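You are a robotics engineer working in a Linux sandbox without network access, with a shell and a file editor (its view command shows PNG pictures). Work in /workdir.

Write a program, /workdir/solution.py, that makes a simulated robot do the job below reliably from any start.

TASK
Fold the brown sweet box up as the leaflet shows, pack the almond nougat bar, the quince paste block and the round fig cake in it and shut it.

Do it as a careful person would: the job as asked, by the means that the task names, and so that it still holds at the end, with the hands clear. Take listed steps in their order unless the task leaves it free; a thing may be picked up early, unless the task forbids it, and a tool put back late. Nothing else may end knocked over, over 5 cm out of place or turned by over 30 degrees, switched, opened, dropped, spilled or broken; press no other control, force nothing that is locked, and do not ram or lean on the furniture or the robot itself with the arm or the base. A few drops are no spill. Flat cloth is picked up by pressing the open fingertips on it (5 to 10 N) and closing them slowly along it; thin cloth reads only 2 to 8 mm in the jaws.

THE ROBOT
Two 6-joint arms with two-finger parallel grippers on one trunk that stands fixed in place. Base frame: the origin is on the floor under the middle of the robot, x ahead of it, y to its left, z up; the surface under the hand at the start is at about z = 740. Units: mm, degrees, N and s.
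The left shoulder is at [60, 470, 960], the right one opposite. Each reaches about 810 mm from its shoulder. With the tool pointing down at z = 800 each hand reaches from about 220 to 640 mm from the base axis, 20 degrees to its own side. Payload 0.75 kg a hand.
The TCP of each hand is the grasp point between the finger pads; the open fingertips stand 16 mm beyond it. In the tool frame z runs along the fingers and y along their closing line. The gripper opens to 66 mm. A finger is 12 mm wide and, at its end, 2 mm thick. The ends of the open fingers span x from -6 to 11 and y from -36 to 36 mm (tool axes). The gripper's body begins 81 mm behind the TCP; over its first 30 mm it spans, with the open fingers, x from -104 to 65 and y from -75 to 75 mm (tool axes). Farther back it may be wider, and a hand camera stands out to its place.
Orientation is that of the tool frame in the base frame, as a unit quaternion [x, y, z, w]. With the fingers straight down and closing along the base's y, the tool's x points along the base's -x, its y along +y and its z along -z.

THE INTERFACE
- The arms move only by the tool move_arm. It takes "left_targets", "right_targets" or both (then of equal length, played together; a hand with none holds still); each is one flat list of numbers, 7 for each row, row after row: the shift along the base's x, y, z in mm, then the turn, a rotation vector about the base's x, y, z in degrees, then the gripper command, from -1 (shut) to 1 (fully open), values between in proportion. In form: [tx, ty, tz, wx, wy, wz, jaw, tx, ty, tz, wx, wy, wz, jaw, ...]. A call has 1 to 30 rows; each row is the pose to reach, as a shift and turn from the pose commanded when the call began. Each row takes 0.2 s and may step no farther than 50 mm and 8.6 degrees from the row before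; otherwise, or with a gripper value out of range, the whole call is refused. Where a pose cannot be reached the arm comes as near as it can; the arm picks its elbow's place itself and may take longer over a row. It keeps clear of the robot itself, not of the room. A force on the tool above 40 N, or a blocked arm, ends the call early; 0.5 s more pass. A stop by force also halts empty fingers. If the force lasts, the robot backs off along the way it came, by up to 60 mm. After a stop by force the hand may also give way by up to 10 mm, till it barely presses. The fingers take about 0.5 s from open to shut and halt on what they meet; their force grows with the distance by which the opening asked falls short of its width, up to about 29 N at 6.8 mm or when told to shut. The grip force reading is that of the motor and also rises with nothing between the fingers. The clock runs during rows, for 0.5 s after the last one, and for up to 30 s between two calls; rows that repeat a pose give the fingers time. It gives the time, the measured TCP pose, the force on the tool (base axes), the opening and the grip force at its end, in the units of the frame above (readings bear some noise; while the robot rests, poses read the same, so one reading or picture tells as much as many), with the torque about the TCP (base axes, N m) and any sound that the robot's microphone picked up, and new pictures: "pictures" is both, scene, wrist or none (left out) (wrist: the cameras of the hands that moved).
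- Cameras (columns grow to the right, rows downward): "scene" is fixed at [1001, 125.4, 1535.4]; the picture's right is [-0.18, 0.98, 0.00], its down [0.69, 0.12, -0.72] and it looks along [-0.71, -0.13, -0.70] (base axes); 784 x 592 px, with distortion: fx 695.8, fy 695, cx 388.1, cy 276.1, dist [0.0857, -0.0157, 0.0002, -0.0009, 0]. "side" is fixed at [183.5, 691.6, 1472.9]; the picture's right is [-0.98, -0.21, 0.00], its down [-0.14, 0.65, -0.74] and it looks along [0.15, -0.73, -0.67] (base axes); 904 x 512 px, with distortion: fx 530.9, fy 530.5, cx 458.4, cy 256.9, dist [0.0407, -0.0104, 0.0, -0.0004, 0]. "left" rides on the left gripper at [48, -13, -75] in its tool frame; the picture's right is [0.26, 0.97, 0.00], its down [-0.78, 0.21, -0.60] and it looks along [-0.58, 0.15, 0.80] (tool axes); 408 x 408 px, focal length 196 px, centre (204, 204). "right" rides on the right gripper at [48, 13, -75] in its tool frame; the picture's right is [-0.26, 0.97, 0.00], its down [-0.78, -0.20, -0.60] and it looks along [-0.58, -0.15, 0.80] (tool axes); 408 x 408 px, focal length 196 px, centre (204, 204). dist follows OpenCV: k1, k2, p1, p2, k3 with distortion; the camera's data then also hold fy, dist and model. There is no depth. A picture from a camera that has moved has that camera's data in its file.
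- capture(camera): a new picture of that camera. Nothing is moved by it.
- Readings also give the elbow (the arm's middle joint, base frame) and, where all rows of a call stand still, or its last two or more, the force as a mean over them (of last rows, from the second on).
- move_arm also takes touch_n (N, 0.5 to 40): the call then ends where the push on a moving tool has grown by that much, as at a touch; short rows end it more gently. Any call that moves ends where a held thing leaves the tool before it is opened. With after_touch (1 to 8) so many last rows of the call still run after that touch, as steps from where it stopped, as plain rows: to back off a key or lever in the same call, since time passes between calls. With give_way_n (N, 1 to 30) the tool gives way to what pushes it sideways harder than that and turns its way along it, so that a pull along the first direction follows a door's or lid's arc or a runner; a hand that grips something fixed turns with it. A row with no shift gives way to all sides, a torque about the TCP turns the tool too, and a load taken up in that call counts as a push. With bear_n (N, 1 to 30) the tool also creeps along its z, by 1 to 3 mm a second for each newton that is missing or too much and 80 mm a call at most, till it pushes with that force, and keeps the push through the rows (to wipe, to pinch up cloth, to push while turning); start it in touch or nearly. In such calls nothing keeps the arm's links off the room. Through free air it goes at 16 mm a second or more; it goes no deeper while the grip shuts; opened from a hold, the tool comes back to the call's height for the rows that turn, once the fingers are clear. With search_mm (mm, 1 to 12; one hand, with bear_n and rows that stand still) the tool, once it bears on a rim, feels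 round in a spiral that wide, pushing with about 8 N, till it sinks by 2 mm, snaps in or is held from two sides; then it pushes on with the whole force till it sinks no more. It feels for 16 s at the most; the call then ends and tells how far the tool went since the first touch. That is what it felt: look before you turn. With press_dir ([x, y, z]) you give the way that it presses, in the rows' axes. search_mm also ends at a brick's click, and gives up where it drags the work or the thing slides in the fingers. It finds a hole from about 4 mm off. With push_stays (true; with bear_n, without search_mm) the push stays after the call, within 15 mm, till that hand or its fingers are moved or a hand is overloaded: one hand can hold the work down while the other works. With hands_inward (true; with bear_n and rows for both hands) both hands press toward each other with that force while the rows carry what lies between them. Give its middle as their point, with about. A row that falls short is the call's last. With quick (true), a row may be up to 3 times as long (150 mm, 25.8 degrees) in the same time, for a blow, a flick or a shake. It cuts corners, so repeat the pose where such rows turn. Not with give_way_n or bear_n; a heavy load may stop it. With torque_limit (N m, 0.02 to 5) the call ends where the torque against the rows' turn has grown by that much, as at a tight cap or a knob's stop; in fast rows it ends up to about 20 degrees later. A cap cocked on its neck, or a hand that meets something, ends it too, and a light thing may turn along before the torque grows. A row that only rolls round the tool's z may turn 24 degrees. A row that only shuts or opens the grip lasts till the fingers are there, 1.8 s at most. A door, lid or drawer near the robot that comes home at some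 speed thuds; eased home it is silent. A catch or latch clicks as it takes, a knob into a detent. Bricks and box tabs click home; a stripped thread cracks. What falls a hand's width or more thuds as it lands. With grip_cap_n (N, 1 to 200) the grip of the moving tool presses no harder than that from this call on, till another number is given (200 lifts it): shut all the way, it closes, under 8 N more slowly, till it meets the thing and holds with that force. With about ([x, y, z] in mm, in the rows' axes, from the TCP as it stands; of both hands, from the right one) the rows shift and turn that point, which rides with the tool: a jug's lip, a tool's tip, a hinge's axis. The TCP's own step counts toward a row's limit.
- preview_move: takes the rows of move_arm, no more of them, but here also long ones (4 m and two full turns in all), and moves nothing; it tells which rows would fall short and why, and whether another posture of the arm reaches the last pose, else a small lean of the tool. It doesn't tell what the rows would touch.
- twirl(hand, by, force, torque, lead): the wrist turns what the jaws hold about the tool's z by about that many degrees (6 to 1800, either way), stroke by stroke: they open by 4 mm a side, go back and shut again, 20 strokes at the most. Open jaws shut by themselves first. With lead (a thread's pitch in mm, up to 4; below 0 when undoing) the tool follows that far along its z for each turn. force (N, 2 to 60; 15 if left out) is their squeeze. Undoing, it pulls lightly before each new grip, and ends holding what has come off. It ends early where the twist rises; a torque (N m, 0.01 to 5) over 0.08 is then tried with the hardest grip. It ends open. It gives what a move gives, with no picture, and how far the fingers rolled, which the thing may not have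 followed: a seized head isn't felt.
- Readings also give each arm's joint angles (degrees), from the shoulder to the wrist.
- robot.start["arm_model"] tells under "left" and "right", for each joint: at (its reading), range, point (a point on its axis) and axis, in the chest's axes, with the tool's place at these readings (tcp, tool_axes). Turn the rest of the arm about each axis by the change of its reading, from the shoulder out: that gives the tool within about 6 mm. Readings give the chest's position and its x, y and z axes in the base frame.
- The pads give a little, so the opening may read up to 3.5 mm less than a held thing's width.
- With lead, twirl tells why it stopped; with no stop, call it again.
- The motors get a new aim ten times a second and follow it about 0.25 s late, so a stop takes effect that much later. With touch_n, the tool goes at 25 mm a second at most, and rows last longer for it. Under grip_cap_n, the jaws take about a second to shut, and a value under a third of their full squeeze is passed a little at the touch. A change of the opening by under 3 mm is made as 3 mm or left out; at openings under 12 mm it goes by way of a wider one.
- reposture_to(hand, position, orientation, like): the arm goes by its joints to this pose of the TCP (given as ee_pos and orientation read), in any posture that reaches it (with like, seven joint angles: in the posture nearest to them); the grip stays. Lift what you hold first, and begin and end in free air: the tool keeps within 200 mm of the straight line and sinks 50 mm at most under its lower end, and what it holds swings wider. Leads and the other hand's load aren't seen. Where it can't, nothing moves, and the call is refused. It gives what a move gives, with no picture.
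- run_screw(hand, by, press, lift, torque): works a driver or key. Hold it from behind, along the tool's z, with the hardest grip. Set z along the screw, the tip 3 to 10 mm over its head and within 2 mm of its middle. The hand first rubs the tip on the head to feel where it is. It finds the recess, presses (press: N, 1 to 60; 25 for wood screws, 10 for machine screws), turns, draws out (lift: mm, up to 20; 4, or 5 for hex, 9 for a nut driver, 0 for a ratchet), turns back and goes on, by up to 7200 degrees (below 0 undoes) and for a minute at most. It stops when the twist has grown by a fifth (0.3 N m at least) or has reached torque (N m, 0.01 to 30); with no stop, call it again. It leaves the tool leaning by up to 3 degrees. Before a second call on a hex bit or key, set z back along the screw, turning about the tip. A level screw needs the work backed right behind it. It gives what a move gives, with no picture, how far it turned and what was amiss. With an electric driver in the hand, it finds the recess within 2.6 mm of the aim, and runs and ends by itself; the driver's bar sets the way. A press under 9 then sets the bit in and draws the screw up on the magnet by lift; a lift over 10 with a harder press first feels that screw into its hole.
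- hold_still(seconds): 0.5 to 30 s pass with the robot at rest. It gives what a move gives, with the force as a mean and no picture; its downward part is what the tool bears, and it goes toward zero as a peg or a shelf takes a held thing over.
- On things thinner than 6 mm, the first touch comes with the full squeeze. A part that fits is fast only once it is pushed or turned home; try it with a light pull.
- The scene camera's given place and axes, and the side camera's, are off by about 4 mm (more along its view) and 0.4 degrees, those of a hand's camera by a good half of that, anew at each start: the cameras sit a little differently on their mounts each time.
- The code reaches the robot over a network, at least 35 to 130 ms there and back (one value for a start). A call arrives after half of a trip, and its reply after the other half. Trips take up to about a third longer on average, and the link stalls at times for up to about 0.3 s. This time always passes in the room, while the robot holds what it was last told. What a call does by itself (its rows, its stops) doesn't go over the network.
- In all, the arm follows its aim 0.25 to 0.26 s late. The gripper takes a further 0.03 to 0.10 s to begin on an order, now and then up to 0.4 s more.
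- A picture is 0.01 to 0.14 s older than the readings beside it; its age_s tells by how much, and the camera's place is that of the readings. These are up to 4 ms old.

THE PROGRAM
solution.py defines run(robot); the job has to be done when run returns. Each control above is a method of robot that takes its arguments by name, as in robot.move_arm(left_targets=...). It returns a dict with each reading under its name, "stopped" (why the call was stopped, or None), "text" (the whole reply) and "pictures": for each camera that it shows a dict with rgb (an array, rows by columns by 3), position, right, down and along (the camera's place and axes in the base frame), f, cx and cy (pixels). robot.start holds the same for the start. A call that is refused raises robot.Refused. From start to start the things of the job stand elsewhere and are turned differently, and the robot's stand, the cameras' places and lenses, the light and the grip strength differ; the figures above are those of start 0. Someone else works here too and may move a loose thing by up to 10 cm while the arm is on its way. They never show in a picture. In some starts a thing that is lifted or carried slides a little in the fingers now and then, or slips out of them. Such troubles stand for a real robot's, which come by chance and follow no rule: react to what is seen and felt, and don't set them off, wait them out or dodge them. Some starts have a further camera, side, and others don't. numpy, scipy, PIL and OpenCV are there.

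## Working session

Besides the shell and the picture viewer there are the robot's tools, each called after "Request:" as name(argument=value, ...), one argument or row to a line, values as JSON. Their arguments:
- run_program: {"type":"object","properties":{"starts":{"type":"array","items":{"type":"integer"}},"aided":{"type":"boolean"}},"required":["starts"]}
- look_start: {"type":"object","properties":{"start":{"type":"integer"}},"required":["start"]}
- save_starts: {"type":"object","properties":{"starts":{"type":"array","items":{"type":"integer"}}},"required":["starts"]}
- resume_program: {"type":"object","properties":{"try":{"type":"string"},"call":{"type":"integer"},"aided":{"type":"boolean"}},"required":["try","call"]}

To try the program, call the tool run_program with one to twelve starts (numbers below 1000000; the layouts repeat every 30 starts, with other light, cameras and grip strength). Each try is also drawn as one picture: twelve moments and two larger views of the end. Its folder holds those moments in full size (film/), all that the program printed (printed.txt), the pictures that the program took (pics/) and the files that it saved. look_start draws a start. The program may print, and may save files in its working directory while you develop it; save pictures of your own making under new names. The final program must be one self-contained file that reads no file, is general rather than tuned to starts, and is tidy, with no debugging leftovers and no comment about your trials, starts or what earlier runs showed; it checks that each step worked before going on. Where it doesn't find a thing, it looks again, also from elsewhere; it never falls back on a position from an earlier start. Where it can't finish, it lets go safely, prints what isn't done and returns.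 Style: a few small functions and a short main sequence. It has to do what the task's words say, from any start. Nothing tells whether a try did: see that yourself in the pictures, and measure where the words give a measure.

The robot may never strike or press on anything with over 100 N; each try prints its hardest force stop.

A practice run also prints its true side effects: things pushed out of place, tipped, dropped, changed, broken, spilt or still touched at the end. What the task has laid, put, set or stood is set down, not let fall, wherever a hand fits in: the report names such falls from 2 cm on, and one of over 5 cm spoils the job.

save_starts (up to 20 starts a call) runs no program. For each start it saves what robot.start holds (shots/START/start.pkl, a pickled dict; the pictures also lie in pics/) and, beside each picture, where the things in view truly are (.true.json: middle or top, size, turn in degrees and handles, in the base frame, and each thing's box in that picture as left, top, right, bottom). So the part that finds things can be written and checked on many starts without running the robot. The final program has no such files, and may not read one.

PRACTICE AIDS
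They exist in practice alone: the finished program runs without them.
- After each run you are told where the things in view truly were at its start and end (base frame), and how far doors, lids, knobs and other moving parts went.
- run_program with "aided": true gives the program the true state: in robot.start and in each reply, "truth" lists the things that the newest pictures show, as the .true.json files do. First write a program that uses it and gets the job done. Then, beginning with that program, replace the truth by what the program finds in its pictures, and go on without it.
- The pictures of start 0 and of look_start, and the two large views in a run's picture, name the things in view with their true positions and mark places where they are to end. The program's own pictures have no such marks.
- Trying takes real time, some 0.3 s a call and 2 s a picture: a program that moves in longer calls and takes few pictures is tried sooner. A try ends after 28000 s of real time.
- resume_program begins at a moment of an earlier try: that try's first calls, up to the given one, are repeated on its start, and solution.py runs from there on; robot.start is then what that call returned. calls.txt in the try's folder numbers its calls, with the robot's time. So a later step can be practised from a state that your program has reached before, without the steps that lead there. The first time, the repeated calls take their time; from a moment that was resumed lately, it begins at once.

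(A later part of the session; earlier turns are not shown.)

Request:
run_program(
  starts=[15,16,18,19,20,21,22,23,24,26,27,28],
  aided=true,
)

```text
start 15: the program ran to its end; ended at 718 s after 367 calls; force stops 0; side effects: none; picture: runs/051_start15/film.png
truly, at the start (base frame, mm): brown sweet box middle [432.0, -50.0, 741.0], turned 25.0 degrees; almond nougat bar middle [422.0, -521.0, 750.0], turned 8.0 degrees; brown sweet box inside top [431.0, -48.0, 743.0], turned 25.0 degrees; quince paste block middle [643.0, -291.0, 751.0], turned 7.0 degrees; round fig cake middle [301.0, 453.0, 751.0], turned 123.0 degrees; brown sweet box back wall middle [380.0, 62.0, 741.0], turned to -0.0 degrees (shut 90.0, open 0.0); brown sweet box left back ear middle [273.0, 11.0, 741.0], turned to 0.0 degrees (shut 90.0, open 0.0); brown sweet box lid middle [329.0, 168.0, 741.0], turned to 0.0 degrees (shut 90.0, open 0.0); brown sweet box left front ear middle [378.0, -211.0, 741.0], turned to -0.0 degrees (shut 90.0, open 0.0); brown sweet box right back ear middle [487.0, 111.0, 741.0], turned to 0.0 degrees (shut 90.0, open 0.0); brown sweet box left lid wing middle [230.0, 126.0, 741.0], turned to 0.0 degrees (shut 90.0, open 0.0); brown sweet box left side middle [325.0, -100.0, 741.0], turned to 0.0 degrees (shut 90.0, open 0.0); brown sweet box inner wall middle [510.0, -215.0, 741.0], turned to -0.0 degrees (shut 90.0, open 0.0); brown sweet box right lid wing middle [425.0, 218.0, 741.0], turned to 0.0 degrees (shut 90.0, open 0.0); brown sweet box wall top middle [497.0, -188.0, 741.0], turned to -0.0 degrees (shut 90.0, open 0.0); brown sweet box right side middle [539.0, 0.0, 741.0], turned to 0.0 degrees (shut 90.0, open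 0.0)
truly, at the end (base frame, mm): brown sweet box middle [384.0, -23.0, 742.0], turned 1.0 degrees; almond nougat bar middle [422.0, -521.0, 750.0], turned 8.0 degrees; brown sweet box inside top [384.0, -22.0, 743.0], turned 1.0 degrees; quince paste block middle [596.0, -432.0, 751.0], turned 7.0 degrees; round fig cake middle [301.0, 453.0, 751.0], turned 123.0 degrees; brown sweet box lid flap middle [379.0, 331.0, 742.0], turned to 0.0 degrees (shut 90.0, open 0.0); brown sweet box lid middle [380.0, 218.0, 742.0], turned to -0.0 degrees (shut 90.0, open 0.0); brown sweet box left lid wing middle [272.0, 220.0, 742.0], turned to 0.1 degrees (shut 90.0, open 0.0); brown sweet box inner wall middle [385.0, -151.0, 800.0], turned to 69.8 degrees (shut 90.0, open 0.0); brown sweet box wall top middle [386.0, -165.0, 776.0], turned to 20.8 degrees (shut 90.0, open 0.0); brown sweet box right lid wing middle [488.0, 223.0, 742.0], turned to 0.2 degrees (shut 90.0, open 0.0); brown sweet box front wall middle [385.0, -141.0, 757.0], turned to 36.4 degrees (shut 90.0, open 0.0); brown sweet box left front ear middle [323.0, -120.0, 768.0], turned to 85.8 degrees (shut 90.0, open 0.0); brown sweet box right front ear middle [447.0, -117.0, 768.0], turned to 86.5 degrees (shut 90.0, open 0.0); brown sweet box back wall middle [382.0, 100.0, 742.0], turned to 0.0 degrees (shut 90.0, open 0.0); brown sweet box left back ear middle [320.0, 73.0, 768.0], turned to 82.7 degrees (shut 90.0, open 0.0)
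truly, parts that move: brown sweet box back wall turns from 90 (shut) to 0 (open) degrees: -0 at the start, -0.3 to 13.7 on the way, 0 at the end; brown sweet box left back ear turns from 90 (shut) to 0 (open) degrees: 0 at the start, -62.9 to 145.8 on the way, 82.7 at the end; brown sweet box lid turns from 90 (shut) to 0 (open) degrees: 0 at the start, 0 to 11.8 on the way, -0 at the end; brown sweet box left front ear turns from 90 (shut) to 0 (open) degrees: -0 at the start, -62.9 to 135.9 on the way, 85.8 at the end; brown sweet box right back ear turns from 90 (shut) to 0 (open) degrees: 0 at the start, -71.8 to 148.4 on the way, 84.2 at the end; brown sweet box left lid wing turns from 90 (shut) to 0 (open) degrees: 0 at the start, 0 to 0.1 on the way, 0.1 at the end; brown sweet box left side turns from 90 (shut) to 0 (open) degrees: 0 at the start, 0 to 156.2 on the way, 89.9 at the end; brown sweet box inner wall turns from 90 (shut) to 0 (open) degrees: -0 at the start, -0 to 119.2 on the way, 69.8 at the end
NOT DONE rolling in the inner wall

start 16: the program ran to its end; ended at 841 s after 462 calls; force stops 0; side effects: none; picture: runs/051_start16/film.png
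truly, at the start (base frame, mm): brown sweet box middle [312.0, -122.0, 741.0], turned 17.0 degrees; almond nougat bar middle [267.0, -412.0, 750.0], turned 131.0 degrees; brown sweet box inside top [311.0, -121.0, 743.0], turned 17.0 degrees; quince paste block middle [306.0, -543.0, 751.0], turned -88.0 degrees; round fig cake middle [437.0, 283.0, 751.0], turned 31.0 degrees; brown sweet box back wall middle [276.0, -4.0, 741.0], turned to -0.0 degrees (shut 90.0, open 0.0); brown sweet box right back ear middle [390.0, 29.0, 741.0], turned to 0.0 degrees (shut 90.0, open 0.0); brown sweet box left back ear middle [163.0, -39.0, 741.0], turned to 0.0 degrees (shut 90.0, open 0.0); brown sweet box lid middle [243.0, 109.0, 741.0], turned to -0.0 degrees (shut 90.0, open 0.0); brown sweet box right side middle [425.0, -89.0, 741.0], turned to 0.0 degrees (shut 90.0, open 0.0); brown sweet box left side middle [198.0, -156.0, 741.0], turned to 0.0 degrees (shut 90.0, open 0.0); brown sweet box right lid wing middle [345.0, 143.0, 741.0], turned to 0.0 degrees (shut 90.0, open 0.0); brown sweet box left lid wing middle [138.0, 81.0, 741.0], turned to 0.0 degrees (shut 90.0, open 0.0); brown sweet box inner wall middle [364.0, -297.0, 741.0], turned to -0.0 degrees (shut 90.0, open 0.0); brown sweet box front wall middle [347.0, -241.0, 741.0], turned to -0.0 degrees (shut 90.0, open 0.0); brown sweet box wall top middle [355.0, -269.0, 741.0], turned to -0.0 degrees (shut 90.0, open 0.0)
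truly, at the end (base frame, mm): brown sweet box middle [369.0, 1.0, 741.0], turned -1.0 degrees; almond nougat bar middle [400.0, -1.0, 753.0], turned 89.0 degrees; brown sweet box inside top [369.0, 3.0, 743.0], turned -1.0 degrees; quince paste block middle [336.0, -33.0, 754.0], turned -91.0 degrees; round fig cake middle [340.0, 47.0, 754.0], turned 32.0 degrees; brown sweet box wall top middle [368.0, -92.0, 795.0], turned to 89.6 degrees (shut 90.0, open 0.0); brown sweet box back wall middle [370.0, 99.0, 768.0], turned to 87.8 degrees (shut 90.0, open 0.0); brown sweet box front wall middle [368.0, -95.0, 768.0], turned to 89.5 degrees (shut 90.0, open 0.0); brown sweet box left back ear middle [307.0, 95.0, 768.0], turned to 89.5 degrees (shut 90.0, open 0.0); brown sweet box inner wall middle [368.0, -89.0, 768.0], turned to 90.5 degrees (shut 90.0, open 0.0); brown sweet box lid flap middle [368.0, -84.0, 767.0], turned to 84.9 degrees (shut 90.0, open 0.0); brown sweet box right back ear middle [432.0, 94.0, 768.0], turned to 89.5 degrees (shut 90.0, open 0.0); brown sweet box lid middle [369.0, 8.0, 792.0], turned to 93.9 degrees (shut 90.0, open 0.0); brown sweet box left lid wing middle [283.0, 6.0, 771.0], turned to 94.2 degrees (shut 90.0, open 0.0); brown sweet box left side middle [277.0, 2.0, 768.0], turned to 89.6 degrees (shut 90.0, open 0.0); brown sweet box right lid wing middle [455.0, 5.0, 771.0], turned to 92.6 degrees (shut 90.0, open 0.0)
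truly, parts that move: brown sweet box back wall turns from 90 (shut) to 0 (open) degrees: -0 at the start, -1 to 90.5 on the way, 87.8 at the end; brown sweet box right back ear turns from 90 (shut) to 0 (open) degrees: 0 at the start, -72.6 to 149.4 on the way, 89.5 at the end; brown sweet box left back ear turns from 90 (shut) to 0 (open) degrees: 0 at the start, -51.8 to 148.7 on the way, 89.5 at the end; brown sweet box lid turns from 90 (shut) to 0 (open) degrees: -0 at the start, -1.2 to 93.9 on the way, 93.9 at the end; brown sweet box right side turns from 90 (shut) to 0 (open) degrees: 0 at the start, 0 to 159.2 on the way, 90 at the end; brown sweet box left side turns from 90 (shut) to 0 (open) degrees: 0 at the start, 0 to 152.9 on the way, 89.6 at the end; brown sweet box right lid wing turns from 90 (shut) to 0 (open) degrees: 0 at the start, 0 to 159 on the way, 92.6 at the end; brown sweet box left lid wing turns from 90 (shut) to 0 (open) degrees: 0 at the start, 0 to 161.3 on the way, 94.2 at the end

start 18: the program ran to its end; ended at 862 s after 475 calls; force stops 0; side effects: none; picture: runs/051_start18/film.png
truly, at the start (base frame, mm): brown sweet box middle [427.0, -81.0, 741.0], turned 4.0 degrees; almond nougat bar middle [337.0, -318.0, 750.0], turned 160.0 degrees; brown sweet box inside top [427.0, -79.0, 743.0], turned 4.0 degrees; quince paste block middle [574.0, -384.0, 751.0], turned 12.0 degrees; round fig cake middle [483.0, 401.0, 751.0], turned 89.0 degrees; brown sweet box left back ear middle [302.0, 34.0, 741.0], turned to 0.0 degrees (shut 90.0, open 0.0); brown sweet box inner wall middle [438.0, -263.0, 741.0], turned to -0.0 degrees (shut 90.0, open 0.0); brown sweet box left lid wing middle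 [305.0, 157.0, 741.0], turned to 0.0 degrees (shut 90.0, open 0.0); brown sweet box wall top middle [437.0, -234.0, 741.0], turned to -0.0 degrees (shut 90.0, open 0.0); brown sweet box front wall middle [435.0, -204.0, 741.0], turned to -0.0 degrees (shut 90.0, open 0.0); brown sweet box back wall middle [420.0, 42.0, 741.0], turned to -0.0 degrees (shut 90.0, open 0.0); brown sweet box left front ear middle [317.0, -210.0, 741.0], turned to -0.0 degrees (shut 90.0, open 0.0); brown sweet box lid middle [412.0, 160.0, 741.0], turned to 0.0 degrees (shut 90.0, open 0.0); brown sweet box left side middle [309.0, -88.0, 741.0], turned to 0.0 degrees (shut 90.0, open 0.0); brown sweet box right front ear middle [552.0, -196.0, 741.0], turned to -0.0 degrees (shut 90.0, open 0.0); brown sweet box lid flap middle [406.0, 273.0, 741.0], turned to 0.0 degrees (shut 90.0, open 0.0)
truly, at the end (base frame, mm): brown sweet box middle [373.0, -1.0, 741.0], turned -2.0 degrees; almond nougat bar middle [404.0, -3.0, 753.0], turned 87.0 degrees; brown sweet box inside top [373.0, 0.0, 743.0], turned -2.0 degrees; quince paste block middle [340.0, -31.0, 754.0], turned 88.0 degrees; round fig cake middle [344.0, 49.0, 754.0], turned 87.0 degrees; brown sweet box wall top middle [369.0, -95.0, 794.0], turned to 90.5 degrees (shut 90.0, open 0.0); brown sweet box back wall middle [376.0, 96.0, 768.0], turned to 87.8 degrees (shut 90.0, open 0.0); brown sweet box left back ear middle [314.0, 94.0, 768.0], turned to 89.6 degrees (shut 90.0, open 0.0); brown sweet box inner wall middle [369.0, -92.0, 768.0], turned to 89.8 degrees (shut 90.0, open 0.0); brown sweet box lid flap middle [370.0, -87.0, 766.0], turned to 84.4 degrees (shut 90.0, open 0.0); brown sweet box right back ear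 middle [439.0, 90.0, 768.0], turned to 89.5 degrees (shut 90.0, open 0.0); brown sweet box lid middle [373.0, 6.0, 791.0], turned to 94.2 degrees (shut 90.0, open 0.0); brown sweet box left lid wing middle [287.0, 6.0, 770.0], turned to 91.2 degrees (shut 90.0, open 0.0); brown sweet box left side middle [281.0, 2.0, 768.0], turned to 89.6 degrees (shut 90.0, open 0.0); brown sweet box right side middle [464.0, -5.0, 768.0], turned to 89.6 degrees (shut 90.0, open 0.0); brown sweet box right lid wing middle [459.0, 0.0, 770.0], turned to 91.4 degrees (shut 90.0, open 0.0)
truly, parts that move: brown sweet box left back ear turns from 90 (shut) to 0 (open) degrees: 0 at the start, -58.4 to 147.7 on the way, 89.6 at the end; brown sweet box inner wall turns from 90 (shut) to 0 (open) degrees: -0 at the start, -0 to 110.7 on the way, 89.8 at the end; brown sweet box left lid wing turns from 90 (shut) to 0 (open) degrees: 0 at the start, 0 to 156.7 on the way, 91.2 at the end; brown sweet box wall top turns from 90 (shut) to 0 (open) degrees: -0 at the start, -0.1 to 96.6 on the way, 90.5 at the end; brown sweet box front wall turns from 90 (shut) to 0 (open) degrees: -0 at the start, -0.1 to 93.5 on the way, 89.5 at the end; brown sweet box back wall turns from 90 (shut) to 0 (open) degrees: -0 at the start, -0.5 to 90.5 on the way, 87.8 at the end; brown sweet box left front ear turns from 90 (shut) to 0 (open) degrees: -0 at the start, -58.5 to 137.5 on the way, 89.6 at the end; brown sweet box lid turns from 90 (shut) to 0 (open) degrees: 0 at the start, -1.2 to 94.2 on the way, 94.2 at the end

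start 19: the program ran to its end; ended at 838 s after 459 calls; force stops 0; side effects: none; picture: runs/051_start19/film.png
truly, at the start (base frame, mm): brown sweet box middle [404.0, -196.0, 741.0], turned -3.0 degrees; almond nougat bar middle [308.0, -535.0, 750.0], turned -124.0 degrees; brown sweet box inside top [404.0, -194.0, 743.0], turned -3.0 degrees; quince paste block middle [447.0, -585.0, 751.0], turned -19.0 degrees; round fig cake middle [399.0, 275.0, 751.0], turned 48.0 degrees; brown sweet box left lid wing middle [307.0, 54.0, 741.0], turned to 0.0 degrees (shut 90.0, open 0.0); brown sweet box left back ear middle [292.0, -68.0, 741.0], turned to 0.0 degrees (shut 90.0, open 0.0); brown sweet box lid middle [415.0, 45.0, 741.0], turned to 0.0 degrees (shut 90.0, open 0.0); brown sweet box back wall middle [409.0, -72.0, 741.0], turned to -0.0 degrees (shut 90.0, open 0.0); brown sweet box left side middle [286.0, -190.0, 741.0], turned to 0.0 degrees (shut 90.0, open 0.0); brown sweet box lid flap middle [420.0, 159.0, 741.0], turned to 0.0 degrees (shut 90.0, open 0.0); brown sweet box right lid wing middle [523.0, 44.0, 741.0], turned to 0.0 degrees (shut 90.0, open 0.0); brown sweet box right back ear middle [527.0, -79.0, 741.0], turned to 0.0 degrees (shut 90.0, open 0.0); brown sweet box inner wall middle [395.0, -378.0, 741.0], turned to -0.0 degrees (shut 90.0, open 0.0); brown sweet box wall top middle [396.0, -349.0, 741.0], turned to -0.0 degrees (shut 90.0, open 0.0); brown sweet box front wall middle [398.0, -319.0, 741.0], turned to -0.0 degrees (shut 90.0, open 0.0)
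truly, at the end (base frame, mm): brown sweet box middle [367.0, -4.0, 741.0], turned 0.0 degrees; almond nougat bar middle [395.0, -3.0, 753.0], turned -90.0 degrees; brown sweet box inside top [367.0, -2.0, 743.0], turned 0.0 degrees; quince paste block middle [337.0, -36.0, 754.0], turned -91.0 degrees; round fig cake middle [335.0, 47.0, 754.0], turned 44.0 degrees; brown sweet box wall top middle [367.0, -98.0, 795.0], turned to 90.3 degrees (shut 90.0, open 0.0); brown sweet box front wall middle [367.0, -101.0, 768.0], turned to 89.5 degrees (shut 90.0, open 0.0); brown sweet box inner wall middle [367.0, -94.0, 768.0], turned to 90.1 degrees (shut 90.0, open 0.0); brown sweet box back wall middle [367.0, 94.0, 768.0], turned to 87.9 degrees (shut 90.0, open 0.0); brown sweet box left back ear middle [305.0, 89.0, 768.0], turned to 89.5 degrees (shut 90.0, open 0.0); brown sweet box lid flap middle [367.0, -90.0, 766.0], turned to 84.4 degrees (shut 90.0, open 0.0); brown sweet box right back ear middle [429.0, 89.0, 768.0], turned to 89.5 degrees (shut 90.0, open 0.0); sweet box leaflet middle [720.0, -313.0, 873.0], turned -84.0 degrees; brown sweet box lid middle [367.0, 3.0, 791.0], turned to 94.0 degrees (shut 90.0, open 0.0); brown sweet box left side middle [275.0, -4.0, 768.0], turned to 89.6 degrees (shut 90.0, open 0.0); brown sweet box left lid wing middle [280.0, 0.0, 770.0], turned to 90.1 degrees (shut 90.0, open 0.0)
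truly, parts that move: brown sweet box left lid wing turns from 90 (shut) to 0 (open) degrees: 0 at the start, 0 to 155.2 on the way, 90.1 at the end; brown sweet box left back ear turns from 90 (shut) to 0 (open) degrees: 0 at the start, -54.6 to 148 on the way, 89.5 at the end; brown sweet box lid turns from 90 (shut) to 0 (open) degrees: 0 at the start, -1.1 to 94 on the way, 94 at the end; brown sweet box back wall turns from 90 (shut) to 0 (open) degrees: -0 at the start, -0.7 to 90.5 on the way, 87.9 at the end; brown sweet box left side turns from 90 (shut) to 0 (open) degrees: 0 at the start, 0 to 153.7 on the way, 89.6 at the end; brown sweet box lid flap turns from 90 (shut) to 0 (open) degrees: 0 at the start, 0 to 114.9 on the way, 84.4 at the end; brown sweet box right lid wing turns from 90 (shut) to 0 (open) degrees: 0 at the start, 0 to 158 on the way, 91.6 at the end; brown sweet box right back ear turns from 90 (shut) to 0 (open) degrees: 0 at the start, -71.5 to 149.7 on the way, 89.5 at the end

start 20: the program ran to its end; ended at 977 s after 543 calls; force stops 0; side effects: none; picture: runs/051_start20/film.png
truly, at the start (base frame, mm): brown sweet box middle [409.0, -35.0, 741.0], turned 10.0 degrees; almond nougat bar middle [432.0, -392.0, 750.0], turned -83.0 degrees; brown sweet box inside top [409.0, -34.0, 743.0], turned 10.0 degrees; quince paste block middle [612.0, -188.0, 751.0], turned -129.0 degrees; round fig cake middle [505.0, 531.0, 751.0], turned 71.0 degrees; brown sweet box left front ear middle [315.0, -177.0, 741.0], turned to -0.0 degrees (shut 90.0, open 0.0); brown sweet box left side middle [293.0, -57.0, 741.0], turned to 0.0 degrees (shut 90.0, open 0.0); brown sweet box front wall middle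 [431.0, -157.0, 741.0], turned to -0.0 degrees (shut 90.0, open 0.0); brown sweet box wall top middle [436.0, -186.0, 741.0], turned to -0.0 degrees (shut 90.0, open 0.0); brown sweet box inner wall middle [442.0, -215.0, 741.0], turned to -0.0 degrees (shut 90.0, open 0.0); brown sweet box back wall middle [387.0, 86.0, 741.0], turned to -0.0 degrees (shut 90.0, open 0.0); brown sweet box left back ear middle [271.0, 64.0, 741.0], turned to 0.0 degrees (shut 90.0, open 0.0); brown sweet box lid middle [365.0, 202.0, 741.0], turned to 0.0 degrees (shut 90.0, open 0.0); brown sweet box left lid wing middle [258.0, 186.0, 741.0], turned to 0.0 degrees (shut 90.0, open 0.0); brown sweet box right front ear middle [547.0, -135.0, 741.0], turned to -0.0 degrees (shut 90.0, open 0.0); brown sweet box right back ear middle [503.0, 106.0, 741.0], turned to 0.0 degrees (shut 90.0, open 0.0)
truly, at the end (base frame, mm): brown sweet box middle [372.0, -1.0, 741.0], turned 0.0 degrees; brown sweet box wall top middle [372.0, -94.0, 795.0], turned to 89.5 degrees (shut 90.0, open 0.0); brown sweet box back wall middle [371.0, 97.0, 768.0], turned to 87.7 degrees (shut 90.0, open 0.0); brown sweet box front wall middle [373.0, -97.0, 768.0], turned to 89.5 degrees (shut 90.0, open 0.0); brown sweet box inner wall middle [372.0, -90.0, 768.0], turned to 89.7 degrees (shut 90.0, open 0.0); brown sweet box right back ear middle [433.0, 93.0, 768.0], turned to 89.5 degrees (shut 90.0, open 0.0); brown sweet box lid middle [372.0, 6.0, 793.0], turned to 93.5 degrees (shut 90.0, open 0.0); brown sweet box left lid wing middle [286.0, 3.0, 772.0], turned to 93.0 degrees (shut 90.0, open 0.0); brown sweet box left side middle [280.0, -1.0, 768.0], turned to 89.5 degrees (shut 90.0, open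 0.0); brown sweet box right lid wing middle [457.0, 4.0, 772.0], turned to 93.5 degrees (shut 90.0, open 0.0); sweet box leaflet middle [720.0, 205.0, 873.0], turned -83.0 degrees; brown sweet box right side middle [463.0, 0.0, 768.0], turned to 90.4 degrees (shut 90.0, open 0.0)
truly, parts that move: brown sweet box left front ear turns from 90 (shut) to 0 (open) degrees: -0 at the start, -62.1 to 137.4 on the way, 89.6 at the end; brown sweet box left side turns from 90 (shut) to 0 (open) degrees: 0 at the start, 0 to 155.9 on the way, 89.5 at the end; brown sweet box front wall turns from 90 (shut) to 0 (open) degrees: -0 at the start, -0.1 to 92.7 on the way, 89.5 at the end; brown sweet box wall top turns from 90 (shut) to 0 (open) degrees: -0 at the start, -0.1 to 96.5 on the way, 89.5 at the end; brown sweet box inner wall turns from 90 (shut) to 0 (open) degrees: -0 at the start, -0 to 110.5 on the way, 89.7 at the end; brown sweet box back wall turns from 90 (shut) to 0 (open) degrees: -0 at the start, -0.2 to 90.5 on the way, 87.7 at the end; brown sweet box left back ear turns from 90 (shut) to 0 (open) degrees: 0 at the start, -62 to 147.7 on the way, 89.5 at the end; brown sweet box lid turns from 90 (shut) to 0 (open) degrees: 0 at the start, -3.1 to 93.5 on the way, 93.5 at the end
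NOT DONE shutting the lid

start 21: the program ran to its end; ended at 977 s after 543 calls; force stops 0; side effects: none; picture: runs/051_start21/film.png
truly, at the start (base frame, mm): brown sweet box middle [418.0, -1.0, 741.0], turned -4.0 degrees; almond nougat bar middle [517.0, -385.0, 750.0], turned -14.0 degrees; brown sweet box inside top [418.0, 0.0, 743.0], turned -4.0 degrees; quince paste block middle [371.0, -318.0, 751.0], turned 105.0 degrees; round fig cake middle [506.0, 466.0, 751.0], turned -151.0 degrees; brown sweet box left back ear middle [309.0, 129.0, 741.0], turned to 0.0 degrees (shut 90.0, open 0.0); brown sweet box back wall middle [427.0, 122.0, 741.0], turned to -0.0 degrees (shut 90.0, open 0.0); brown sweet box left lid wing middle [327.0, 250.0, 741.0], turned to 0.0 degrees (shut 90.0, open 0.0); brown sweet box left side middle [300.0, 7.0, 741.0], turned to 0.0 degrees (shut 90.0, open 0.0); brown sweet box lid middle [435.0, 239.0, 741.0], turned to 0.0 degrees (shut 90.0, open 0.0); brown sweet box left front ear middle [292.0, -116.0, 741.0], turned to -0.0 degrees (shut 90.0, open 0.0); brown sweet box inner wall middle [405.0, -184.0, 741.0], turned to -0.0 degrees (shut 90.0, open 0.0); brown sweet box wall top middle [407.0, -154.0, 741.0], turned to -0.0 degrees (shut 90.0, open 0.0); brown sweet box front wall middle [410.0, -124.0, 741.0], turned to -0.0 degrees (shut 90.0, open 0.0); brown sweet box right back ear middle [544.0, 113.0, 741.0], turned to 0.0 degrees (shut 90.0, open 0.0); brown sweet box right lid wing middle [543.0, 235.0, 741.0], turned to 0.0 degrees (shut 90.0, open 0.0)
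truly, at the end (base frame, mm): brown sweet box middle [366.0, 2.0, 741.0], turned -1.0 degrees; brown sweet box wall top middle [365.0, -91.0, 795.0], turned to 89.1 degrees (shut 90.0, open 0.0); brown sweet box back wall middle [368.0, 100.0, 768.0], turned to 87.8 degrees (shut 90.0, open 0.0); brown sweet box front wall middle [365.0, -94.0, 768.0], turned to 89.5 degrees (shut 90.0, open 0.0); brown sweet box inner wall middle [365.0, -87.0, 769.0], turned to 90.1 degrees (shut 90.0, open 0.0); brown sweet box lid flap middle [365.0, -83.0, 770.0], turned to 86.7 degrees (shut 90.0, open 0.0); brown sweet box lid middle [367.0, 9.0, 793.0], turned to 93.1 degrees (shut 90.0, open 0.0); brown sweet box left side middle [275.0, 4.0, 768.0], turned to 89.4 degrees (shut 90.0, open 0.0); brown sweet box right lid wing middle [452.0, 5.0, 772.0], turned to 93.4 degrees (shut 90.0, open 0.0); brown sweet box right side middle [458.0, 1.0, 768.0], turned to 90.4 degrees (shut 90.0, open 0.0)
truly, parts that move: brown sweet box left back ear turns from 90 (shut) to 0 (open) degrees: 0 at the start, -57.9 to 147.3 on the way, 89.6 at the end; brown sweet box back wall turns from 90 (shut) to 0 (open) degrees: -0 at the start, -0.7 to 90.5 on the way, 87.8 at the end; brown sweet box left lid wing turns from 90 (shut) to 0 (open) degrees: 0 at the start, 0 to 159.7 on the way, 93.3 at the end; brown sweet box left side turns from 90 (shut) to 0 (open) degrees: 0 at the start, 0 to 154.7 on the way, 89.4 at the end; brown sweet box lid turns from 90 (shut) to 0 (open) degrees: 0 at the start, -1.8 to 93.1 on the way, 93.1 at the end; brown sweet box left front ear turns from 90 (shut) to 0 (open) degrees: -0 at the start, -58 to 136.1 on the way, 89.6 at the end; brown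 sweet box inner wall turns from 90 (shut) to 0 (open) degrees: -0 at the start, -0 to 113.3 on the way, 90.1 at the end; brown sweet box wall top turns from 90 (shut) to 0 (open) degrees: -0 at the start, -0 to 96.7 on the way, 89.1 at the end
NOT DONE shutting the lid

start 22: the program ran to its end; ended at 880 s after 499 calls; force stops 0; side effects: none; picture: runs/051_start22/film.png
truly, at the start (base frame, mm): brown sweet box middle [434.0, -90.0, 741.0], turned -10.0 degrees; almond nougat bar middle [310.0, -455.0, 750.0], turned 158.0 degrees; brown sweet box inside top [434.0, -89.0, 743.0], turned -10.0 degrees; quince paste block middle [544.0, -479.0, 751.0], turned 46.0 degrees; round fig cake middle [650.0, 310.0, 751.0], turned -161.0 degrees; brown sweet box left back ear middle [338.0, 50.0, 741.0], turned to 0.0 degrees (shut 90.0, open 0.0); brown sweet box left side middle [318.0, -70.0, 741.0], turned to 0.0 degrees (shut 90.0, open 0.0); brown sweet box back wall middle [455.0, 31.0, 741.0], turned to -0.0 degrees (shut 90.0, open 0.0); brown sweet box left lid wing middle [369.0, 169.0, 741.0], turned to 0.0 degrees (shut 90.0, open 0.0); brown sweet box inner wall middle [403.0, -270.0, 741.0], turned to -0.0 degrees (shut 90.0, open 0.0); brown sweet box wall top middle [408.0, -241.0, 741.0], turned to -0.0 degrees (shut 90.0, open 0.0); brown sweet box lid middle [475.0, 147.0, 741.0], turned to 0.0 degrees (shut 90.0, open 0.0); brown sweet box left front ear middle [297.0, -191.0, 741.0], turned to -0.0 degrees (shut 90.0, open 0.0); brown sweet box front wall middle [413.0, -212.0, 741.0], turned to -0.0 degrees (shut 90.0, open 0.0); brown sweet box right back ear middle [571.0, 10.0, 741.0], turned to 0.0 degrees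 (shut 90.0, open 0.0); brown sweet box right side middle [551.0, -110.0, 741.0], turned to 0.0 degrees (shut 90.0, open 0.0)
truly, at the end (base frame, mm): brown sweet box middle [367.0, -4.0, 741.0], turned 0.0 degrees; almond nougat bar middle [399.0, -4.0, 753.0], turned 90.0 degrees; brown sweet box inside top [367.0, -2.0, 743.0], turned 0.0 degrees; quince paste block middle [331.0, -37.0, 754.0], turned 90.0 degrees; round fig cake middle [335.0, 45.0, 754.0], turned -161.0 degrees; brown sweet box wall top middle [367.0, -97.0, 795.0], turned to 90.2 degrees (shut 90.0, open 0.0); brown sweet box inner wall middle [367.0, -94.0, 768.0], turned to 90.2 degrees (shut 90.0, open 0.0); brown sweet box back wall middle [368.0, 94.0, 768.0], turned to 88.1 degrees (shut 90.0, open 0.0); brown sweet box left back ear middle [305.0, 90.0, 768.0], turned to 89.5 degrees (shut 90.0, open 0.0); brown sweet box lid flap middle [367.0, -89.0, 766.0], turned to 84.7 degrees (shut 90.0, open 0.0); brown sweet box right back ear middle [430.0, 90.0, 768.0], turned to 89.5 degrees (shut 90.0, open 0.0); brown sweet box lid middle [367.0, 3.0, 791.0], turned to 93.9 degrees (shut 90.0, open 0.0); brown sweet box left side middle [276.0, -3.0, 768.0], turned to 89.6 degrees (shut 90.0, open 0.0); brown sweet box left lid wing middle [281.0, 1.0, 770.0], turned to 92.5 degrees (shut 90.0, open 0.0); brown sweet box right side middle [459.0, -4.0, 768.0], turned to 89.6 degrees (shut 90.0, open 0.0); brown sweet box right lid wing middle [454.0, 0.0, 770.0], turned to 92.3 degrees (shut 90.0, open 0.0)
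truly, parts that move: brown sweet box left back ear turns from 90 (shut) to 0 (open) degrees: 0 at the start, -57.2 to 148.8 on the way, 89.5 at the end; brown sweet box left side turns from 90 (shut) to 0 (open) degrees: 0 at the start, 0 to 154.4 on the way, 89.6 at the end; brown sweet box back wall turns from 90 (shut) to 0 (open) degrees: -0 at the start, -0.1 to 90.5 on the way, 88.1 at the end; brown sweet box left lid wing turns from 90 (shut) to 0 (open) degrees: 0 at the start, 0 to 158.8 on the way, 92.5 at the end; brown sweet box inner wall turns from 90 (shut) to 0 (open) degrees: -0 at the start, -0 to 110.6 on the way, 90.2 at the end; brown sweet box wall top turns from 90 (shut) to 0 (open) degrees: -0 at the start, -0 to 96.3 on the way, 90.2 at the end; brown sweet box lid turns from 90 (shut) to 0 (open) degrees: 0 at the start, -1.5 to 93.9 on the way, 93.9 at the end; brown sweet box left front ear turns from 90 (shut) to 0 (open) degrees: -0 at the start, -57.2 to 135.1 on the way, 89.6 at the end

start 23: the program ran to its end; ended at 641 s after 347 calls; force stops 0; side effects: none; picture: runs/051_start23/film.png
truly, at the start (base frame, mm): brown sweet box middle [438.0, -31.0, 741.0], turned 22.0 degrees; almond nougat bar middle [489.0, -357.0, 750.0], turned 108.0 degrees; brown sweet box inside top [437.0, -29.0, 743.0], turned 22.0 degrees; quince paste block middle [618.0, -396.0, 751.0], turned -47.0 degrees; round fig cake middle [546.0, 406.0, 751.0], turned -28.0 degrees; brown sweet box back wall middle [391.0, 83.0, 741.0], turned to -0.0 degrees (shut 90.0, open 0.0); brown sweet box lid middle [346.0, 192.0, 741.0], turned to 0.0 degrees (shut 90.0, open 0.0); brown sweet box left lid wing middle [245.0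, 154.0, 741.0], turned to 0.0 degrees (shut 90.0, open 0.0); brown sweet box left back ear middle [282.0, 37.0, 741.0], turned to 0.0 degrees (shut 90.0, open 0.0); brown sweet box right lid wing middle [444.0, 236.0, 741.0], turned to 0.0 degrees (shut 90.0, open 0.0); brown sweet box right back ear middle [500.0, 127.0, 741.0], turned to 0.0 degrees (shut 90.0, open 0.0); brown sweet box lid flap middle [303.0, 297.0, 741.0], turned to 0.0 degrees (shut 90.0, open 0.0); brown sweet box left front ear middle [376.0, -189.0, 741.0], turned to -0.0 degrees (shut 90.0, open 0.0); brown sweet box left side middle [329.0, -76.0, 741.0], turned to 0.0 degrees (shut 90.0, open 0.0); brown sweet box right side middle [547.0, 14.0, 741.0], turned to 0.0 degrees (shut 90.0, open 0.0); brown sweet box front wall middle [485.0, -145.0, 741.0], turned to -0.0 degrees (shut 90.0, open 0.0)
truly, at the end (base frame, mm): brown sweet box middle [369.0, -19.0, 742.0], turned -8.0 degrees; almond nougat bar middle [479.0, -441.0, 750.0], turned 108.0 degrees; brown sweet box inside top [369.0, -17.0, 743.0], turned -8.0 degrees; quince paste block middle [618.0, -396.0, 751.0], turned -47.0 degrees; round fig cake middle [546.0, 406.0, 751.0], turned -28.0 degrees; brown sweet box lid flap middle [420.0, 332.0, 753.0], turned to 0.0 degrees (shut 90.0, open 0.0); brown sweet box left lid wing middle [297.0, 238.0, 747.0], turned to 0.2 degrees (shut 90.0, open 0.0); brown sweet box lid middle [403.0, 220.0, 747.0], turned to 3.1 degrees (shut 90.0, open 0.0); brown sweet box wall top middle [350.0, -154.0, 781.0], turned to 38.1 degrees (shut 90.0, open 0.0); brown sweet box inner wall middle [353.0, -132.0, 796.0], turned to 72.3 degrees (shut 90.0, open 0.0); brown sweet box front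 wall middle [353.0, -134.0, 759.0], turned to 42.2 degrees (shut 90.0, open 0.0); brown sweet box right lid wing middle [511.0, 208.0, 747.0], turned to 0.1 degrees (shut 90.0, open 0.0); brown sweet box left front ear middle [294.0, -104.0, 768.0], turned to 87.2 degrees (shut 90.0, open 0.0); brown sweet box left back ear middle [321.0, 85.0, 768.0], turned to 83.9 degrees (shut 90.0, open 0.0); brown sweet box back wall middle [387.0, 103.0, 742.0], turned to -0.0 degrees (shut 90.0, open 0.0); brown sweet box right back ear middle [444.0, 67.0, 768.0], turned to 84.4 degrees (shut 90.0, open 0.0)
truly, parts that move: brown sweet box back wall turns from 90 (shut) to 0 (open) degrees: -0 at the start, -0.5 to 15.3 on the way, -0 at the end; brown sweet box lid turns from 90 (shut) to 0 (open) degrees: 0 at the start, 0 to 18 on the way, 3.1 at the end; brown sweet box left lid wing turns from 90 (shut) to 0 (open) degrees: 0 at the start, 0 to 0.2 on the way, 0.2 at the end; brown sweet box left back ear turns from 90 (shut) to 0 (open) degrees: 0 at the start, -65.8 to 147.8 on the way, 83.9 at the end; brown sweet box right lid wing turns from 90 (shut) to 0 (open) degrees: 0 at the start, 0 to 0.1 on the way, 0.1 at the end; brown sweet box right back ear turns from 90 (shut) to 0 (open) degrees: 0 at the start, -72.5 to 148.8 on the way, 84.4 at the end; brown sweet box lid flap turns from 90 (shut) to 0 (open) degrees: 0 at the start, 0 to 0 on the way, 0 at the end; brown sweet box left front ear turns from 90 (shut) to 0 (open) degrees: -0 at the start, -65.8 to 135.9 on the way, 87.2 at the end
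NOT DONE rolling in the inner wall

start 24: the program ran to its end; ended at 923 s after 516 calls; force stops 1, the hardest at 55 N; side effects: none; picture: runs/051_start24/film.png
truly, at the start (base frame, mm): brown sweet box middle [420.0, -120.0, 741.0], turned 16.0 degrees; almond nougat bar middle [293.0, -434.0, 750.0], turned -43.0 degrees; brown sweet box inside top [419.0, -119.0, 743.0], turned 16.0 degrees; quince paste block middle [531.0, -468.0, 751.0], turned -63.0 degrees; round fig cake middle [497.0, 317.0, 751.0], turned -134.0 degrees; brown sweet box back wall middle [385.0, -2.0, 741.0], turned to -0.0 degrees (shut 90.0, open 0.0); brown sweet box left back ear middle [272.0, -36.0, 741.0], turned to 0.0 degrees (shut 90.0, open 0.0); brown sweet box lid middle [351.0, 111.0, 741.0], turned to 0.0 degrees (shut 90.0, open 0.0); brown sweet box left lid wing middle [247.0, 84.0, 741.0], turned to 0.0 degrees (shut 90.0, open 0.0); brown sweet box right back ear middle [498.0, 31.0, 741.0], turned to 0.0 degrees (shut 90.0, open 0.0); brown sweet box right lid wing middle [454.0, 145.0, 741.0], turned to 0.0 degrees (shut 90.0, open 0.0); brown sweet box left side middle [306.0, -154.0, 741.0], turned to 0.0 degrees (shut 90.0, open 0.0); brown sweet box left front ear middle [341.0, -271.0, 741.0], turned to -0.0 degrees (shut 90.0, open 0.0); brown sweet box right side middle [533.0, -87.0, 741.0], turned to 0.0 degrees (shut 90.0, open 0.0); brown sweet box lid flap middle [319.0, 220.0, 741.0], turned to -0.0 degrees (shut 90.0, open 0.0); brown sweet box wall top middle [463.0, -267.0, 741.0], turned to -0.0 degrees (shut 90.0, open 0.0)
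truly, at the end (base frame, mm): brown sweet box middle [369.0, -1.0, 741.0], turned 0.0 degrees; almond nougat bar middle [402.0, -5.0, 753.0], turned -91.0 degrees; brown sweet box inside top [369.0, 0.0, 743.0], turned 0.0 degrees; quince paste block middle [337.0, -34.0, 754.0], turned -91.0 degrees; round fig cake middle [339.0, 47.0, 754.0], turned -134.0 degrees; brown sweet box wall top middle [368.0, -95.0, 794.0], turned to 91.3 degrees (shut 90.0, open 0.0); brown sweet box front wall middle [368.0, -98.0, 768.0], turned to 89.5 degrees (shut 90.0, open 0.0); brown sweet box back wall middle [369.0, 96.0, 768.0], turned to 87.7 degrees (shut 90.0, open 0.0); brown sweet box left back ear middle [307.0, 93.0, 768.0], turned to 89.5 degrees (shut 90.0, open 0.0); brown sweet box inner wall middle [368.0, -91.0, 768.0], turned to 89.2 degrees (shut 90.0, open 0.0); brown sweet box lid flap middle [368.0, -87.0, 767.0], turned to 84.4 degrees (shut 90.0, open 0.0); brown sweet box right back ear middle [431.0, 92.0, 768.0], turned to 89.5 degrees (shut 90.0, open 0.0); brown sweet box lid middle [369.0, 6.0, 792.0], turned to 94.0 degrees (shut 90.0, open 0.0); brown sweet box left lid wing middle [283.0, 3.0, 771.0], turned to 93.9 degrees (shut 90.0, open 0.0); brown sweet box left side middle [277.0, -1.0, 768.0], turned to 89.7 degrees (shut 90.0, open 0.0); brown sweet box right lid wing middle [454.0, 3.0, 771.0], turned to 95.6 degrees (shut 90.0, open 0.0)
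truly, parts that move: brown sweet box back wall turns from 90 (shut) to 0 (open) degrees: -0 at the start, -0.2 to 90.5 on the way, 87.7 at the end; brown sweet box left back ear turns from 90 (shut) to 0 (open) degrees: 0 at the start, -53.9 to 152.8 on the way, 89.5 at the end; brown sweet box lid turns from 90 (shut) to 0 (open) degrees: 0 at the start, -1.3 to 94 on the way, 94 at the end; brown sweet box left lid wing turns from 90 (shut) to 0 (open) degrees: 0 at the start, 0 to 160.6 on the way, 93.9 at the end; brown sweet box right back ear turns from 90 (shut) to 0 (open) degrees: 0 at the start, -70.7 to 147.3 on the way, 89.5 at the end; brown sweet box right lid wing turns from 90 (shut) to 0 (open) degrees: 0 at the start, 0 to 163.6 on the way, 95.6 at the end; brown sweet box left side turns from 90 (shut) to 0 (open) degrees: 0 at the start, 0 to 153.4 on the way, 89.7 at the end; brown sweet box left front ear turns from 90 (shut) to 0 (open) degrees: -0 at the start, -53.9 to 133.5 on the way, 89.6 at the end

start 26: the program ran to its end; ended at 942 s after 510 calls; force stops 0; side effects: none; picture: runs/051_start26/film.png
truly, at the start (base frame, mm): brown sweet box middle [438.0, -44.0, 741.0], turned -5.0 degrees; almond nougat bar middle [271.0, -452.0, 750.0], turned -89.0 degrees; brown sweet box inside top [438.0, -42.0, 743.0], turned -5.0 degrees; quince paste block middle [284.0, -319.0, 751.0], turned -121.0 degrees; round fig cake middle [538.0, 402.0, 751.0], turned -118.0 degrees; brown sweet box left back ear middle [331.0, 89.0, 741.0], turned to 0.0 degrees (shut 90.0, open 0.0); brown sweet box left side middle [320.0, -33.0, 741.0], turned to 0.0 degrees (shut 90.0, open 0.0); brown sweet box back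 wall middle [449.0, 79.0, 741.0], turned to -0.0 degrees (shut 90.0, open 0.0); brown sweet box inner wall middle [421.0, -225.0, 741.0], turned to -0.0 degrees (shut 90.0, open 0.0); brown sweet box wall top middle [424.0, -196.0, 741.0], turned to -0.0 degrees (shut 90.0, open 0.0); brown sweet box left lid wing middle [352.0, 210.0, 741.0], turned to 0.0 degrees (shut 90.0, open 0.0); brown sweet box front wall middle [427.0, -166.0, 741.0], turned to -0.0 degrees (shut 90.0, open 0.0); brown sweet box lid middle [459.0, 197.0, 741.0], turned to 0.0 degrees (shut 90.0, open 0.0); brown sweet box right front ear middle [544.0, -176.0, 741.0], turned to -0.0 degrees (shut 90.0, open 0.0); brown sweet box left front ear middle [309.0, -155.0, 741.0], turned to -0.0 degrees (shut 90.0, open 0.0); brown sweet box right back ear middle [566.0, 68.0, 741.0], turned to 0.0 degrees (shut 90.0, open 0.0)
truly, at the end (base frame, mm): brown sweet box middle [371.0, 0.0, 741.0], turned -1.0 degrees; almond nougat bar middle [402.0, 5.0, 753.0], turned -91.0 degrees; brown sweet box inside top [371.0, 1.0, 743.0], turned -1.0 degrees; quince paste block middle [339.0, -30.0, 754.0], turned -91.0 degrees; round fig cake middle [340.0, 50.0, 754.0], turned -120.0 degrees; brown sweet box wall top middle [369.0, -94.0, 795.0], turned to 90.0 degrees (shut 90.0, open 0.0); brown sweet box back wall middle [373.0, 97.0, 768.0], turned to 88.3 degrees (shut 90.0, open 0.0); brown sweet box front wall middle [369.0, -97.0, 768.0], turned to 89.5 degrees (shut 90.0, open 0.0); brown sweet box left back ear middle [310.0, 94.0, 768.0], turned to 89.5 degrees (shut 90.0, open 0.0); brown sweet box inner wall middle [369.0, -91.0, 768.0], turned to 90.4 degrees (shut 90.0, open 0.0);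 brown sweet box lid flap middle [369.0, -86.0, 766.0], turned to 84.8 degrees (shut 90.0, open 0.0); brown sweet box right back ear middle [435.0, 92.0, 768.0], turned to 89.5 degrees (shut 90.0, open 0.0); brown sweet box lid middle [371.0, 6.0, 791.0], turned to 93.7 degrees (shut 90.0, open 0.0); brown sweet box left lid wing middle [285.0, 5.0, 770.0], turned to 92.6 degrees (shut 90.0, open 0.0); brown sweet box left side middle [279.0, 1.0, 768.0], turned to 89.6 degrees (shut 90.0, open 0.0); brown sweet box right lid wing middle [458.0, 2.0, 770.0], turned to 91.2 degrees (shut 90.0, open 0.0)
truly, parts that move: brown sweet box left back ear turns from 90 (shut) to 0 (open) degrees: 0 at the start, -55.4 to 147.4 on the way, 89.5 at the end; brown sweet box left side turns from 90 (shut) to 0 (open) degrees: 0 at the start, 0 to 153.9 on the way, 89.6 at the end; brown sweet box back wall turns from 90 (shut) to 0 (open) degrees: -0 at the start, -0.5 to 90.5 on the way, 88.3 at the end; brown sweet box inner wall turns from 90 (shut) to 0 (open) degrees: -0 at the start, -0 to 110.7 on the way, 90.4 at the end; brown sweet box wall top turns from 90 (shut) to 0 (open) degrees: -0 at the start, -0 to 96 on the way, 90 at the end; brown sweet box left lid wing turns from 90 (shut) to 0 (open) degrees: 0 at the start, 0 to 158.5 on the way, 92.6 at the end; brown sweet box front wall turns from 90 (shut) to 0 (open) degrees: -0 at the start, -0.1 to 91.5 on the way, 89.5 at the end; brown sweet box lid turns from 90 (shut) to 0 (open) degrees: 0 at the start, -1.4 to 93.7 on the way, 93.7 at the end

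start 27: the program ran to its end; ended at 842 s after 461 calls; force stops 0; side effects: none; picture: runs/051_start27/film.png
truly, at the start (base frame, mm): brown sweet box middle [388.0, -78.0, 741.0], turned 5.0 degrees; almond nougat bar middle [407.0, -415.0, 750.0], turned -141.0 degrees; brown sweet box inside top [387.0, -77.0, 743.0], turned 5.0 degrees; quince paste block middle [594.0, -286.0, 751.0], turned 46.0 degrees; round fig cake middle [318.0, 377.0, 751.0], turned -48.0 degrees; brown sweet box left back ear middle [258.0, 32.0, 741.0], turned to 0.0 degrees (shut 90.0, open 0.0); brown sweet box left lid wing middle [257.0, 155.0, 741.0], turned to 0.0 degrees (shut 90.0, open 0.0); brown sweet box inner wall middle [405.0, -260.0, 741.0], turned to -0.0 degrees (shut 90.0, open 0.0); brown sweet box back wall middle [376.0, 44.0, 741.0], turned to -0.0 degrees (shut 90.0, open 0.0); brown sweet box wall top middle [402.0, -231.0, 741.0], turned to -0.0 degrees (shut 90.0, open 0.0); brown sweet box lid middle [365.0, 162.0, 741.0], turned to 0.0 degrees (shut 90.0, open 0.0); brown sweet box front wall middle [399.0, -201.0, 741.0], turned to -0.0 degrees (shut 90.0, open 0.0); brown sweet box left side middle [270.0, -90.0, 741.0], turned to 0.0 degrees (shut 90.0, open 0.0); brown sweet box left front ear middle [282.0, -212.0, 741.0], turned to -0.0 degrees (shut 90.0, open 0.0); brown sweet box right front ear middle [517.0, -189.0, 741.0], turned to -0.0 degrees (shut 90.0, open 0.0); brown sweet box right back ear middle [493.0, 55.0, 741.0], turned to 0.0 degrees (shut 90.0, open 0.0)
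truly, at the end (base frame, mm): brown sweet box middle [373.0, 0.0, 741.0], turned 1.0 degrees; almond nougat bar middle [406.0, 4.0, 753.0], turned -89.0 degrees; brown sweet box inside top [373.0, 2.0, 743.0], turned 1.0 degrees; quince paste block middle [342.0, -28.0, 754.0], turned 91.0 degrees; round fig cake middle [343.0, 50.0, 754.0], turned -47.0 degrees; brown sweet box wall top middle [374.0, -93.0, 794.0], turned to 90.8 degrees (shut 90.0, open 0.0); brown sweet box front wall middle [374.0, -97.0, 768.0], turned to 89.5 degrees (shut 90.0, open 0.0); brown sweet box back wall middle [372.0, 98.0, 768.0], turned to 87.8 degrees (shut 90.0, open 0.0); brown sweet box inner wall middle [374.0, -90.0, 768.0], turned to 89.6 degrees (shut 90.0, open 0.0); brown sweet box left back ear middle [310.0, 93.0, 768.0], turned to 89.5 degrees (shut 90.0, open 0.0); brown sweet box lid flap middle [374.0, -86.0, 766.0], turned to 84.1 degrees (shut 90.0, open 0.0); brown sweet box right back ear middle [435.0, 94.0, 768.0], turned to 89.5 degrees (shut 90.0, open 0.0); brown sweet box lid middle [373.0, 7.0, 791.0], turned to 94.3 degrees (shut 90.0, open 0.0); brown sweet box left side middle [282.0, -1.0, 768.0], turned to 90.6 degrees (shut 90.0, open 0.0); brown sweet box left lid wing middle [287.0, 4.0, 770.0], turned to 93.5 degrees (shut 90.0, open 0.0); brown sweet box right lid wing middle [458.0, 5.0, 770.0], turned to 95.0 degrees (shut 90.0, open 0.0)
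truly, parts that move: brown sweet box left back ear turns from 90 (shut) to 0 (open) degrees: 0 at the start, -62.7 to 153.9 on the way, 89.5 at the end; brown sweet box left lid wing turns from 90 (shut) to 0 (open) degrees: 0 at the start, 0 to 159.7 on the way, 93.5 at the end; brown sweet box inner wall turns from 90 (shut) to 0 (open) degrees: -0 at the start, -0 to 110.2 on the way, 89.6 at the end; brown sweet box back wall turns from 90 (shut) to 0 (open) degrees: -0 at the start, -0.1 to 90.5 on the way, 87.8 at the end; brown sweet box wall top turns from 90 (shut) to 0 (open) degrees: -0 at the start, -0 to 96.8 on the way, 90.8 at the end; brown sweet box lid turns from 90 (shut) to 0 (open) degrees: 0 at the start, -1.4 to 94.3 on the way, 94.3 at the end; brown sweet box front wall turns from 90 (shut) to 0 (open) degrees: -0 at the start, -0.1 to 93.1 on the way, 89.5 at the end; brown sweet box left side turns from 90 (shut) to 0 (open) degrees: 0 at the start, 0 to 156.1 on the way, 90.6 at the end

start 28: the program ran to its end; ended at 899 s after 476 calls; force stops 0; side effects: none; picture: runs/051_start28/film.png
truly, at the start (base frame, mm): brown sweet box middle [452.0, -27.0, 741.0], turned 5.0 degrees; almond nougat bar middle [391.0, -394.0, 750.0], turned 144.0 degrees; brown sweet box inside top [452.0, -25.0, 743.0], turned 5.0 degrees; quince paste block middle [564.0, -326.0, 751.0], turned 147.0 degrees; round fig cake middle [292.0, 396.0, 751.0], turned -116.0 degrees; brown sweet box left back ear middle [323.0, 85.0, 741.0], turned to 0.0 degrees (shut 90.0, open 0.0); brown sweet box back wall middle [441.0, 96.0, 741.0], turned to -0.0 degrees (shut 90.0, open 0.0); brown sweet box left lid wing middle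 [322.0, 207.0, 741.0], turned to 0.0 degrees (shut 90.0, open 0.0); brown sweet box left side middle [334.0, -37.0, 741.0], turned to 0.0 degrees (shut 90.0, open 0.0); brown sweet box lid middle [430.0, 214.0, 741.0], turned to 0.0 degrees (shut 90.0, open 0.0); brown sweet box left front ear middle [345.0, -159.0, 741.0], turned to -0.0 degrees (shut 90.0, open 0.0); brown sweet box right back ear middle [558.0, 106.0, 741.0], turned to 0.0 degrees (shut 90.0, open 0.0); brown sweet box right lid wing middle [537.0, 227.0, 741.0], turned to 0.0 degrees (shut 90.0, open 0.0); brown sweet box lid flap middle [420.0, 326.0, 741.0], turned to 0.0 degrees (shut 90.0, open 0.0); brown sweet box right side middle [569.0, -16.0, 741.0], turned to 0.0 degrees (shut 90.0, open 0.0); brown sweet box front wall middle [463.0, -150.0, 741.0], turned to -0.0 degrees (shut 90.0, open 0.0)
truly, at the end (base frame, mm): brown sweet box middle [372.0, 1.0, 741.0], turned -2.0 degrees; almond nougat bar middle [403.0, -3.0, 753.0], turned 88.0 degrees; brown sweet box inside top [372.0, 3.0, 743.0], turned -2.0 degrees; quince paste block middle [338.0, -31.0, 754.0], turned 88.0 degrees; round fig cake middle [344.0, 52.0, 754.0], turned -122.0 degrees; brown sweet box wall top middle [370.0, -92.0, 794.0], turned to 90.8 degrees (shut 90.0, open 0.0); brown sweet box back wall middle [375.0, 99.0, 768.0], turned to 87.7 degrees (shut 90.0, open 0.0); brown sweet box left back ear middle [313.0, 96.0, 768.0], turned to 89.5 degrees (shut 90.0, open 0.0); brown sweet box front wall middle [369.0, -96.0, 768.0], turned to 89.5 degrees (shut 90.0, open 0.0); brown sweet box inner wall middle [370.0, -89.0, 768.0], turned to 89.6 degrees (shut 90.0, open 0.0); brown sweet box lid flap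 middle [370.0, -85.0, 767.0], turned to 84.5 degrees (shut 90.0, open 0.0); brown sweet box right back ear middle [437.0, 93.0, 768.0], turned to 89.5 degrees (shut 90.0, open 0.0); brown sweet box lid middle [372.0, 8.0, 792.0], turned to 94.1 degrees (shut 90.0, open 0.0); brown sweet box left lid wing middle [287.0, 8.0, 771.0], turned to 94.1 degrees (shut 90.0, open 0.0); brown sweet box left side middle [281.0, 4.0, 768.0], turned to 89.9 degrees (shut 90.0, open 0.0); brown sweet box right lid wing middle [458.0, 3.0, 771.0], turned to 93.5 degrees (shut 90.0, open 0.0)
truly, parts that move: brown sweet box left back ear turns from 90 (shut) to 0 (open) degrees: 0 at the start, -59.1 to 153.6 on the way, 89.5 at the end; brown sweet box back wall turns from 90 (shut) to 0 (open) degrees: -0 at the start, -0.2 to 90.5 on the way, 87.7 at the end; brown sweet box left lid wing turns from 90 (shut) to 0 (open) degrees: 0 at the start, 0 to 161.2 on the way, 94.1 at the end; brown sweet box left side turns from 90 (shut) to 0 (open) degrees: 0 at the start, 0 to 155 on the way, 89.9 at the end; brown sweet box lid turns from 90 (shut) to 0 (open) degrees: 0 at the start, -1.3 to 94.1 on the way, 94.1 at the end; brown sweet box left front ear turns from 90 (shut) to 0 (open) degrees: -0 at the start, -59.1 to 136.3 on the way, 89.6 at the end; brown sweet box right back ear turns from 90 (shut) to 0 (open) degrees: 0 at the start, -74.5 to 149.6 on the way, 89.5 at the end; brown sweet box right lid wing turns from 90 (shut) to 0 (open) degrees: 0 at the start, 0 to 160.3 on the way, 93.5 at the end
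```

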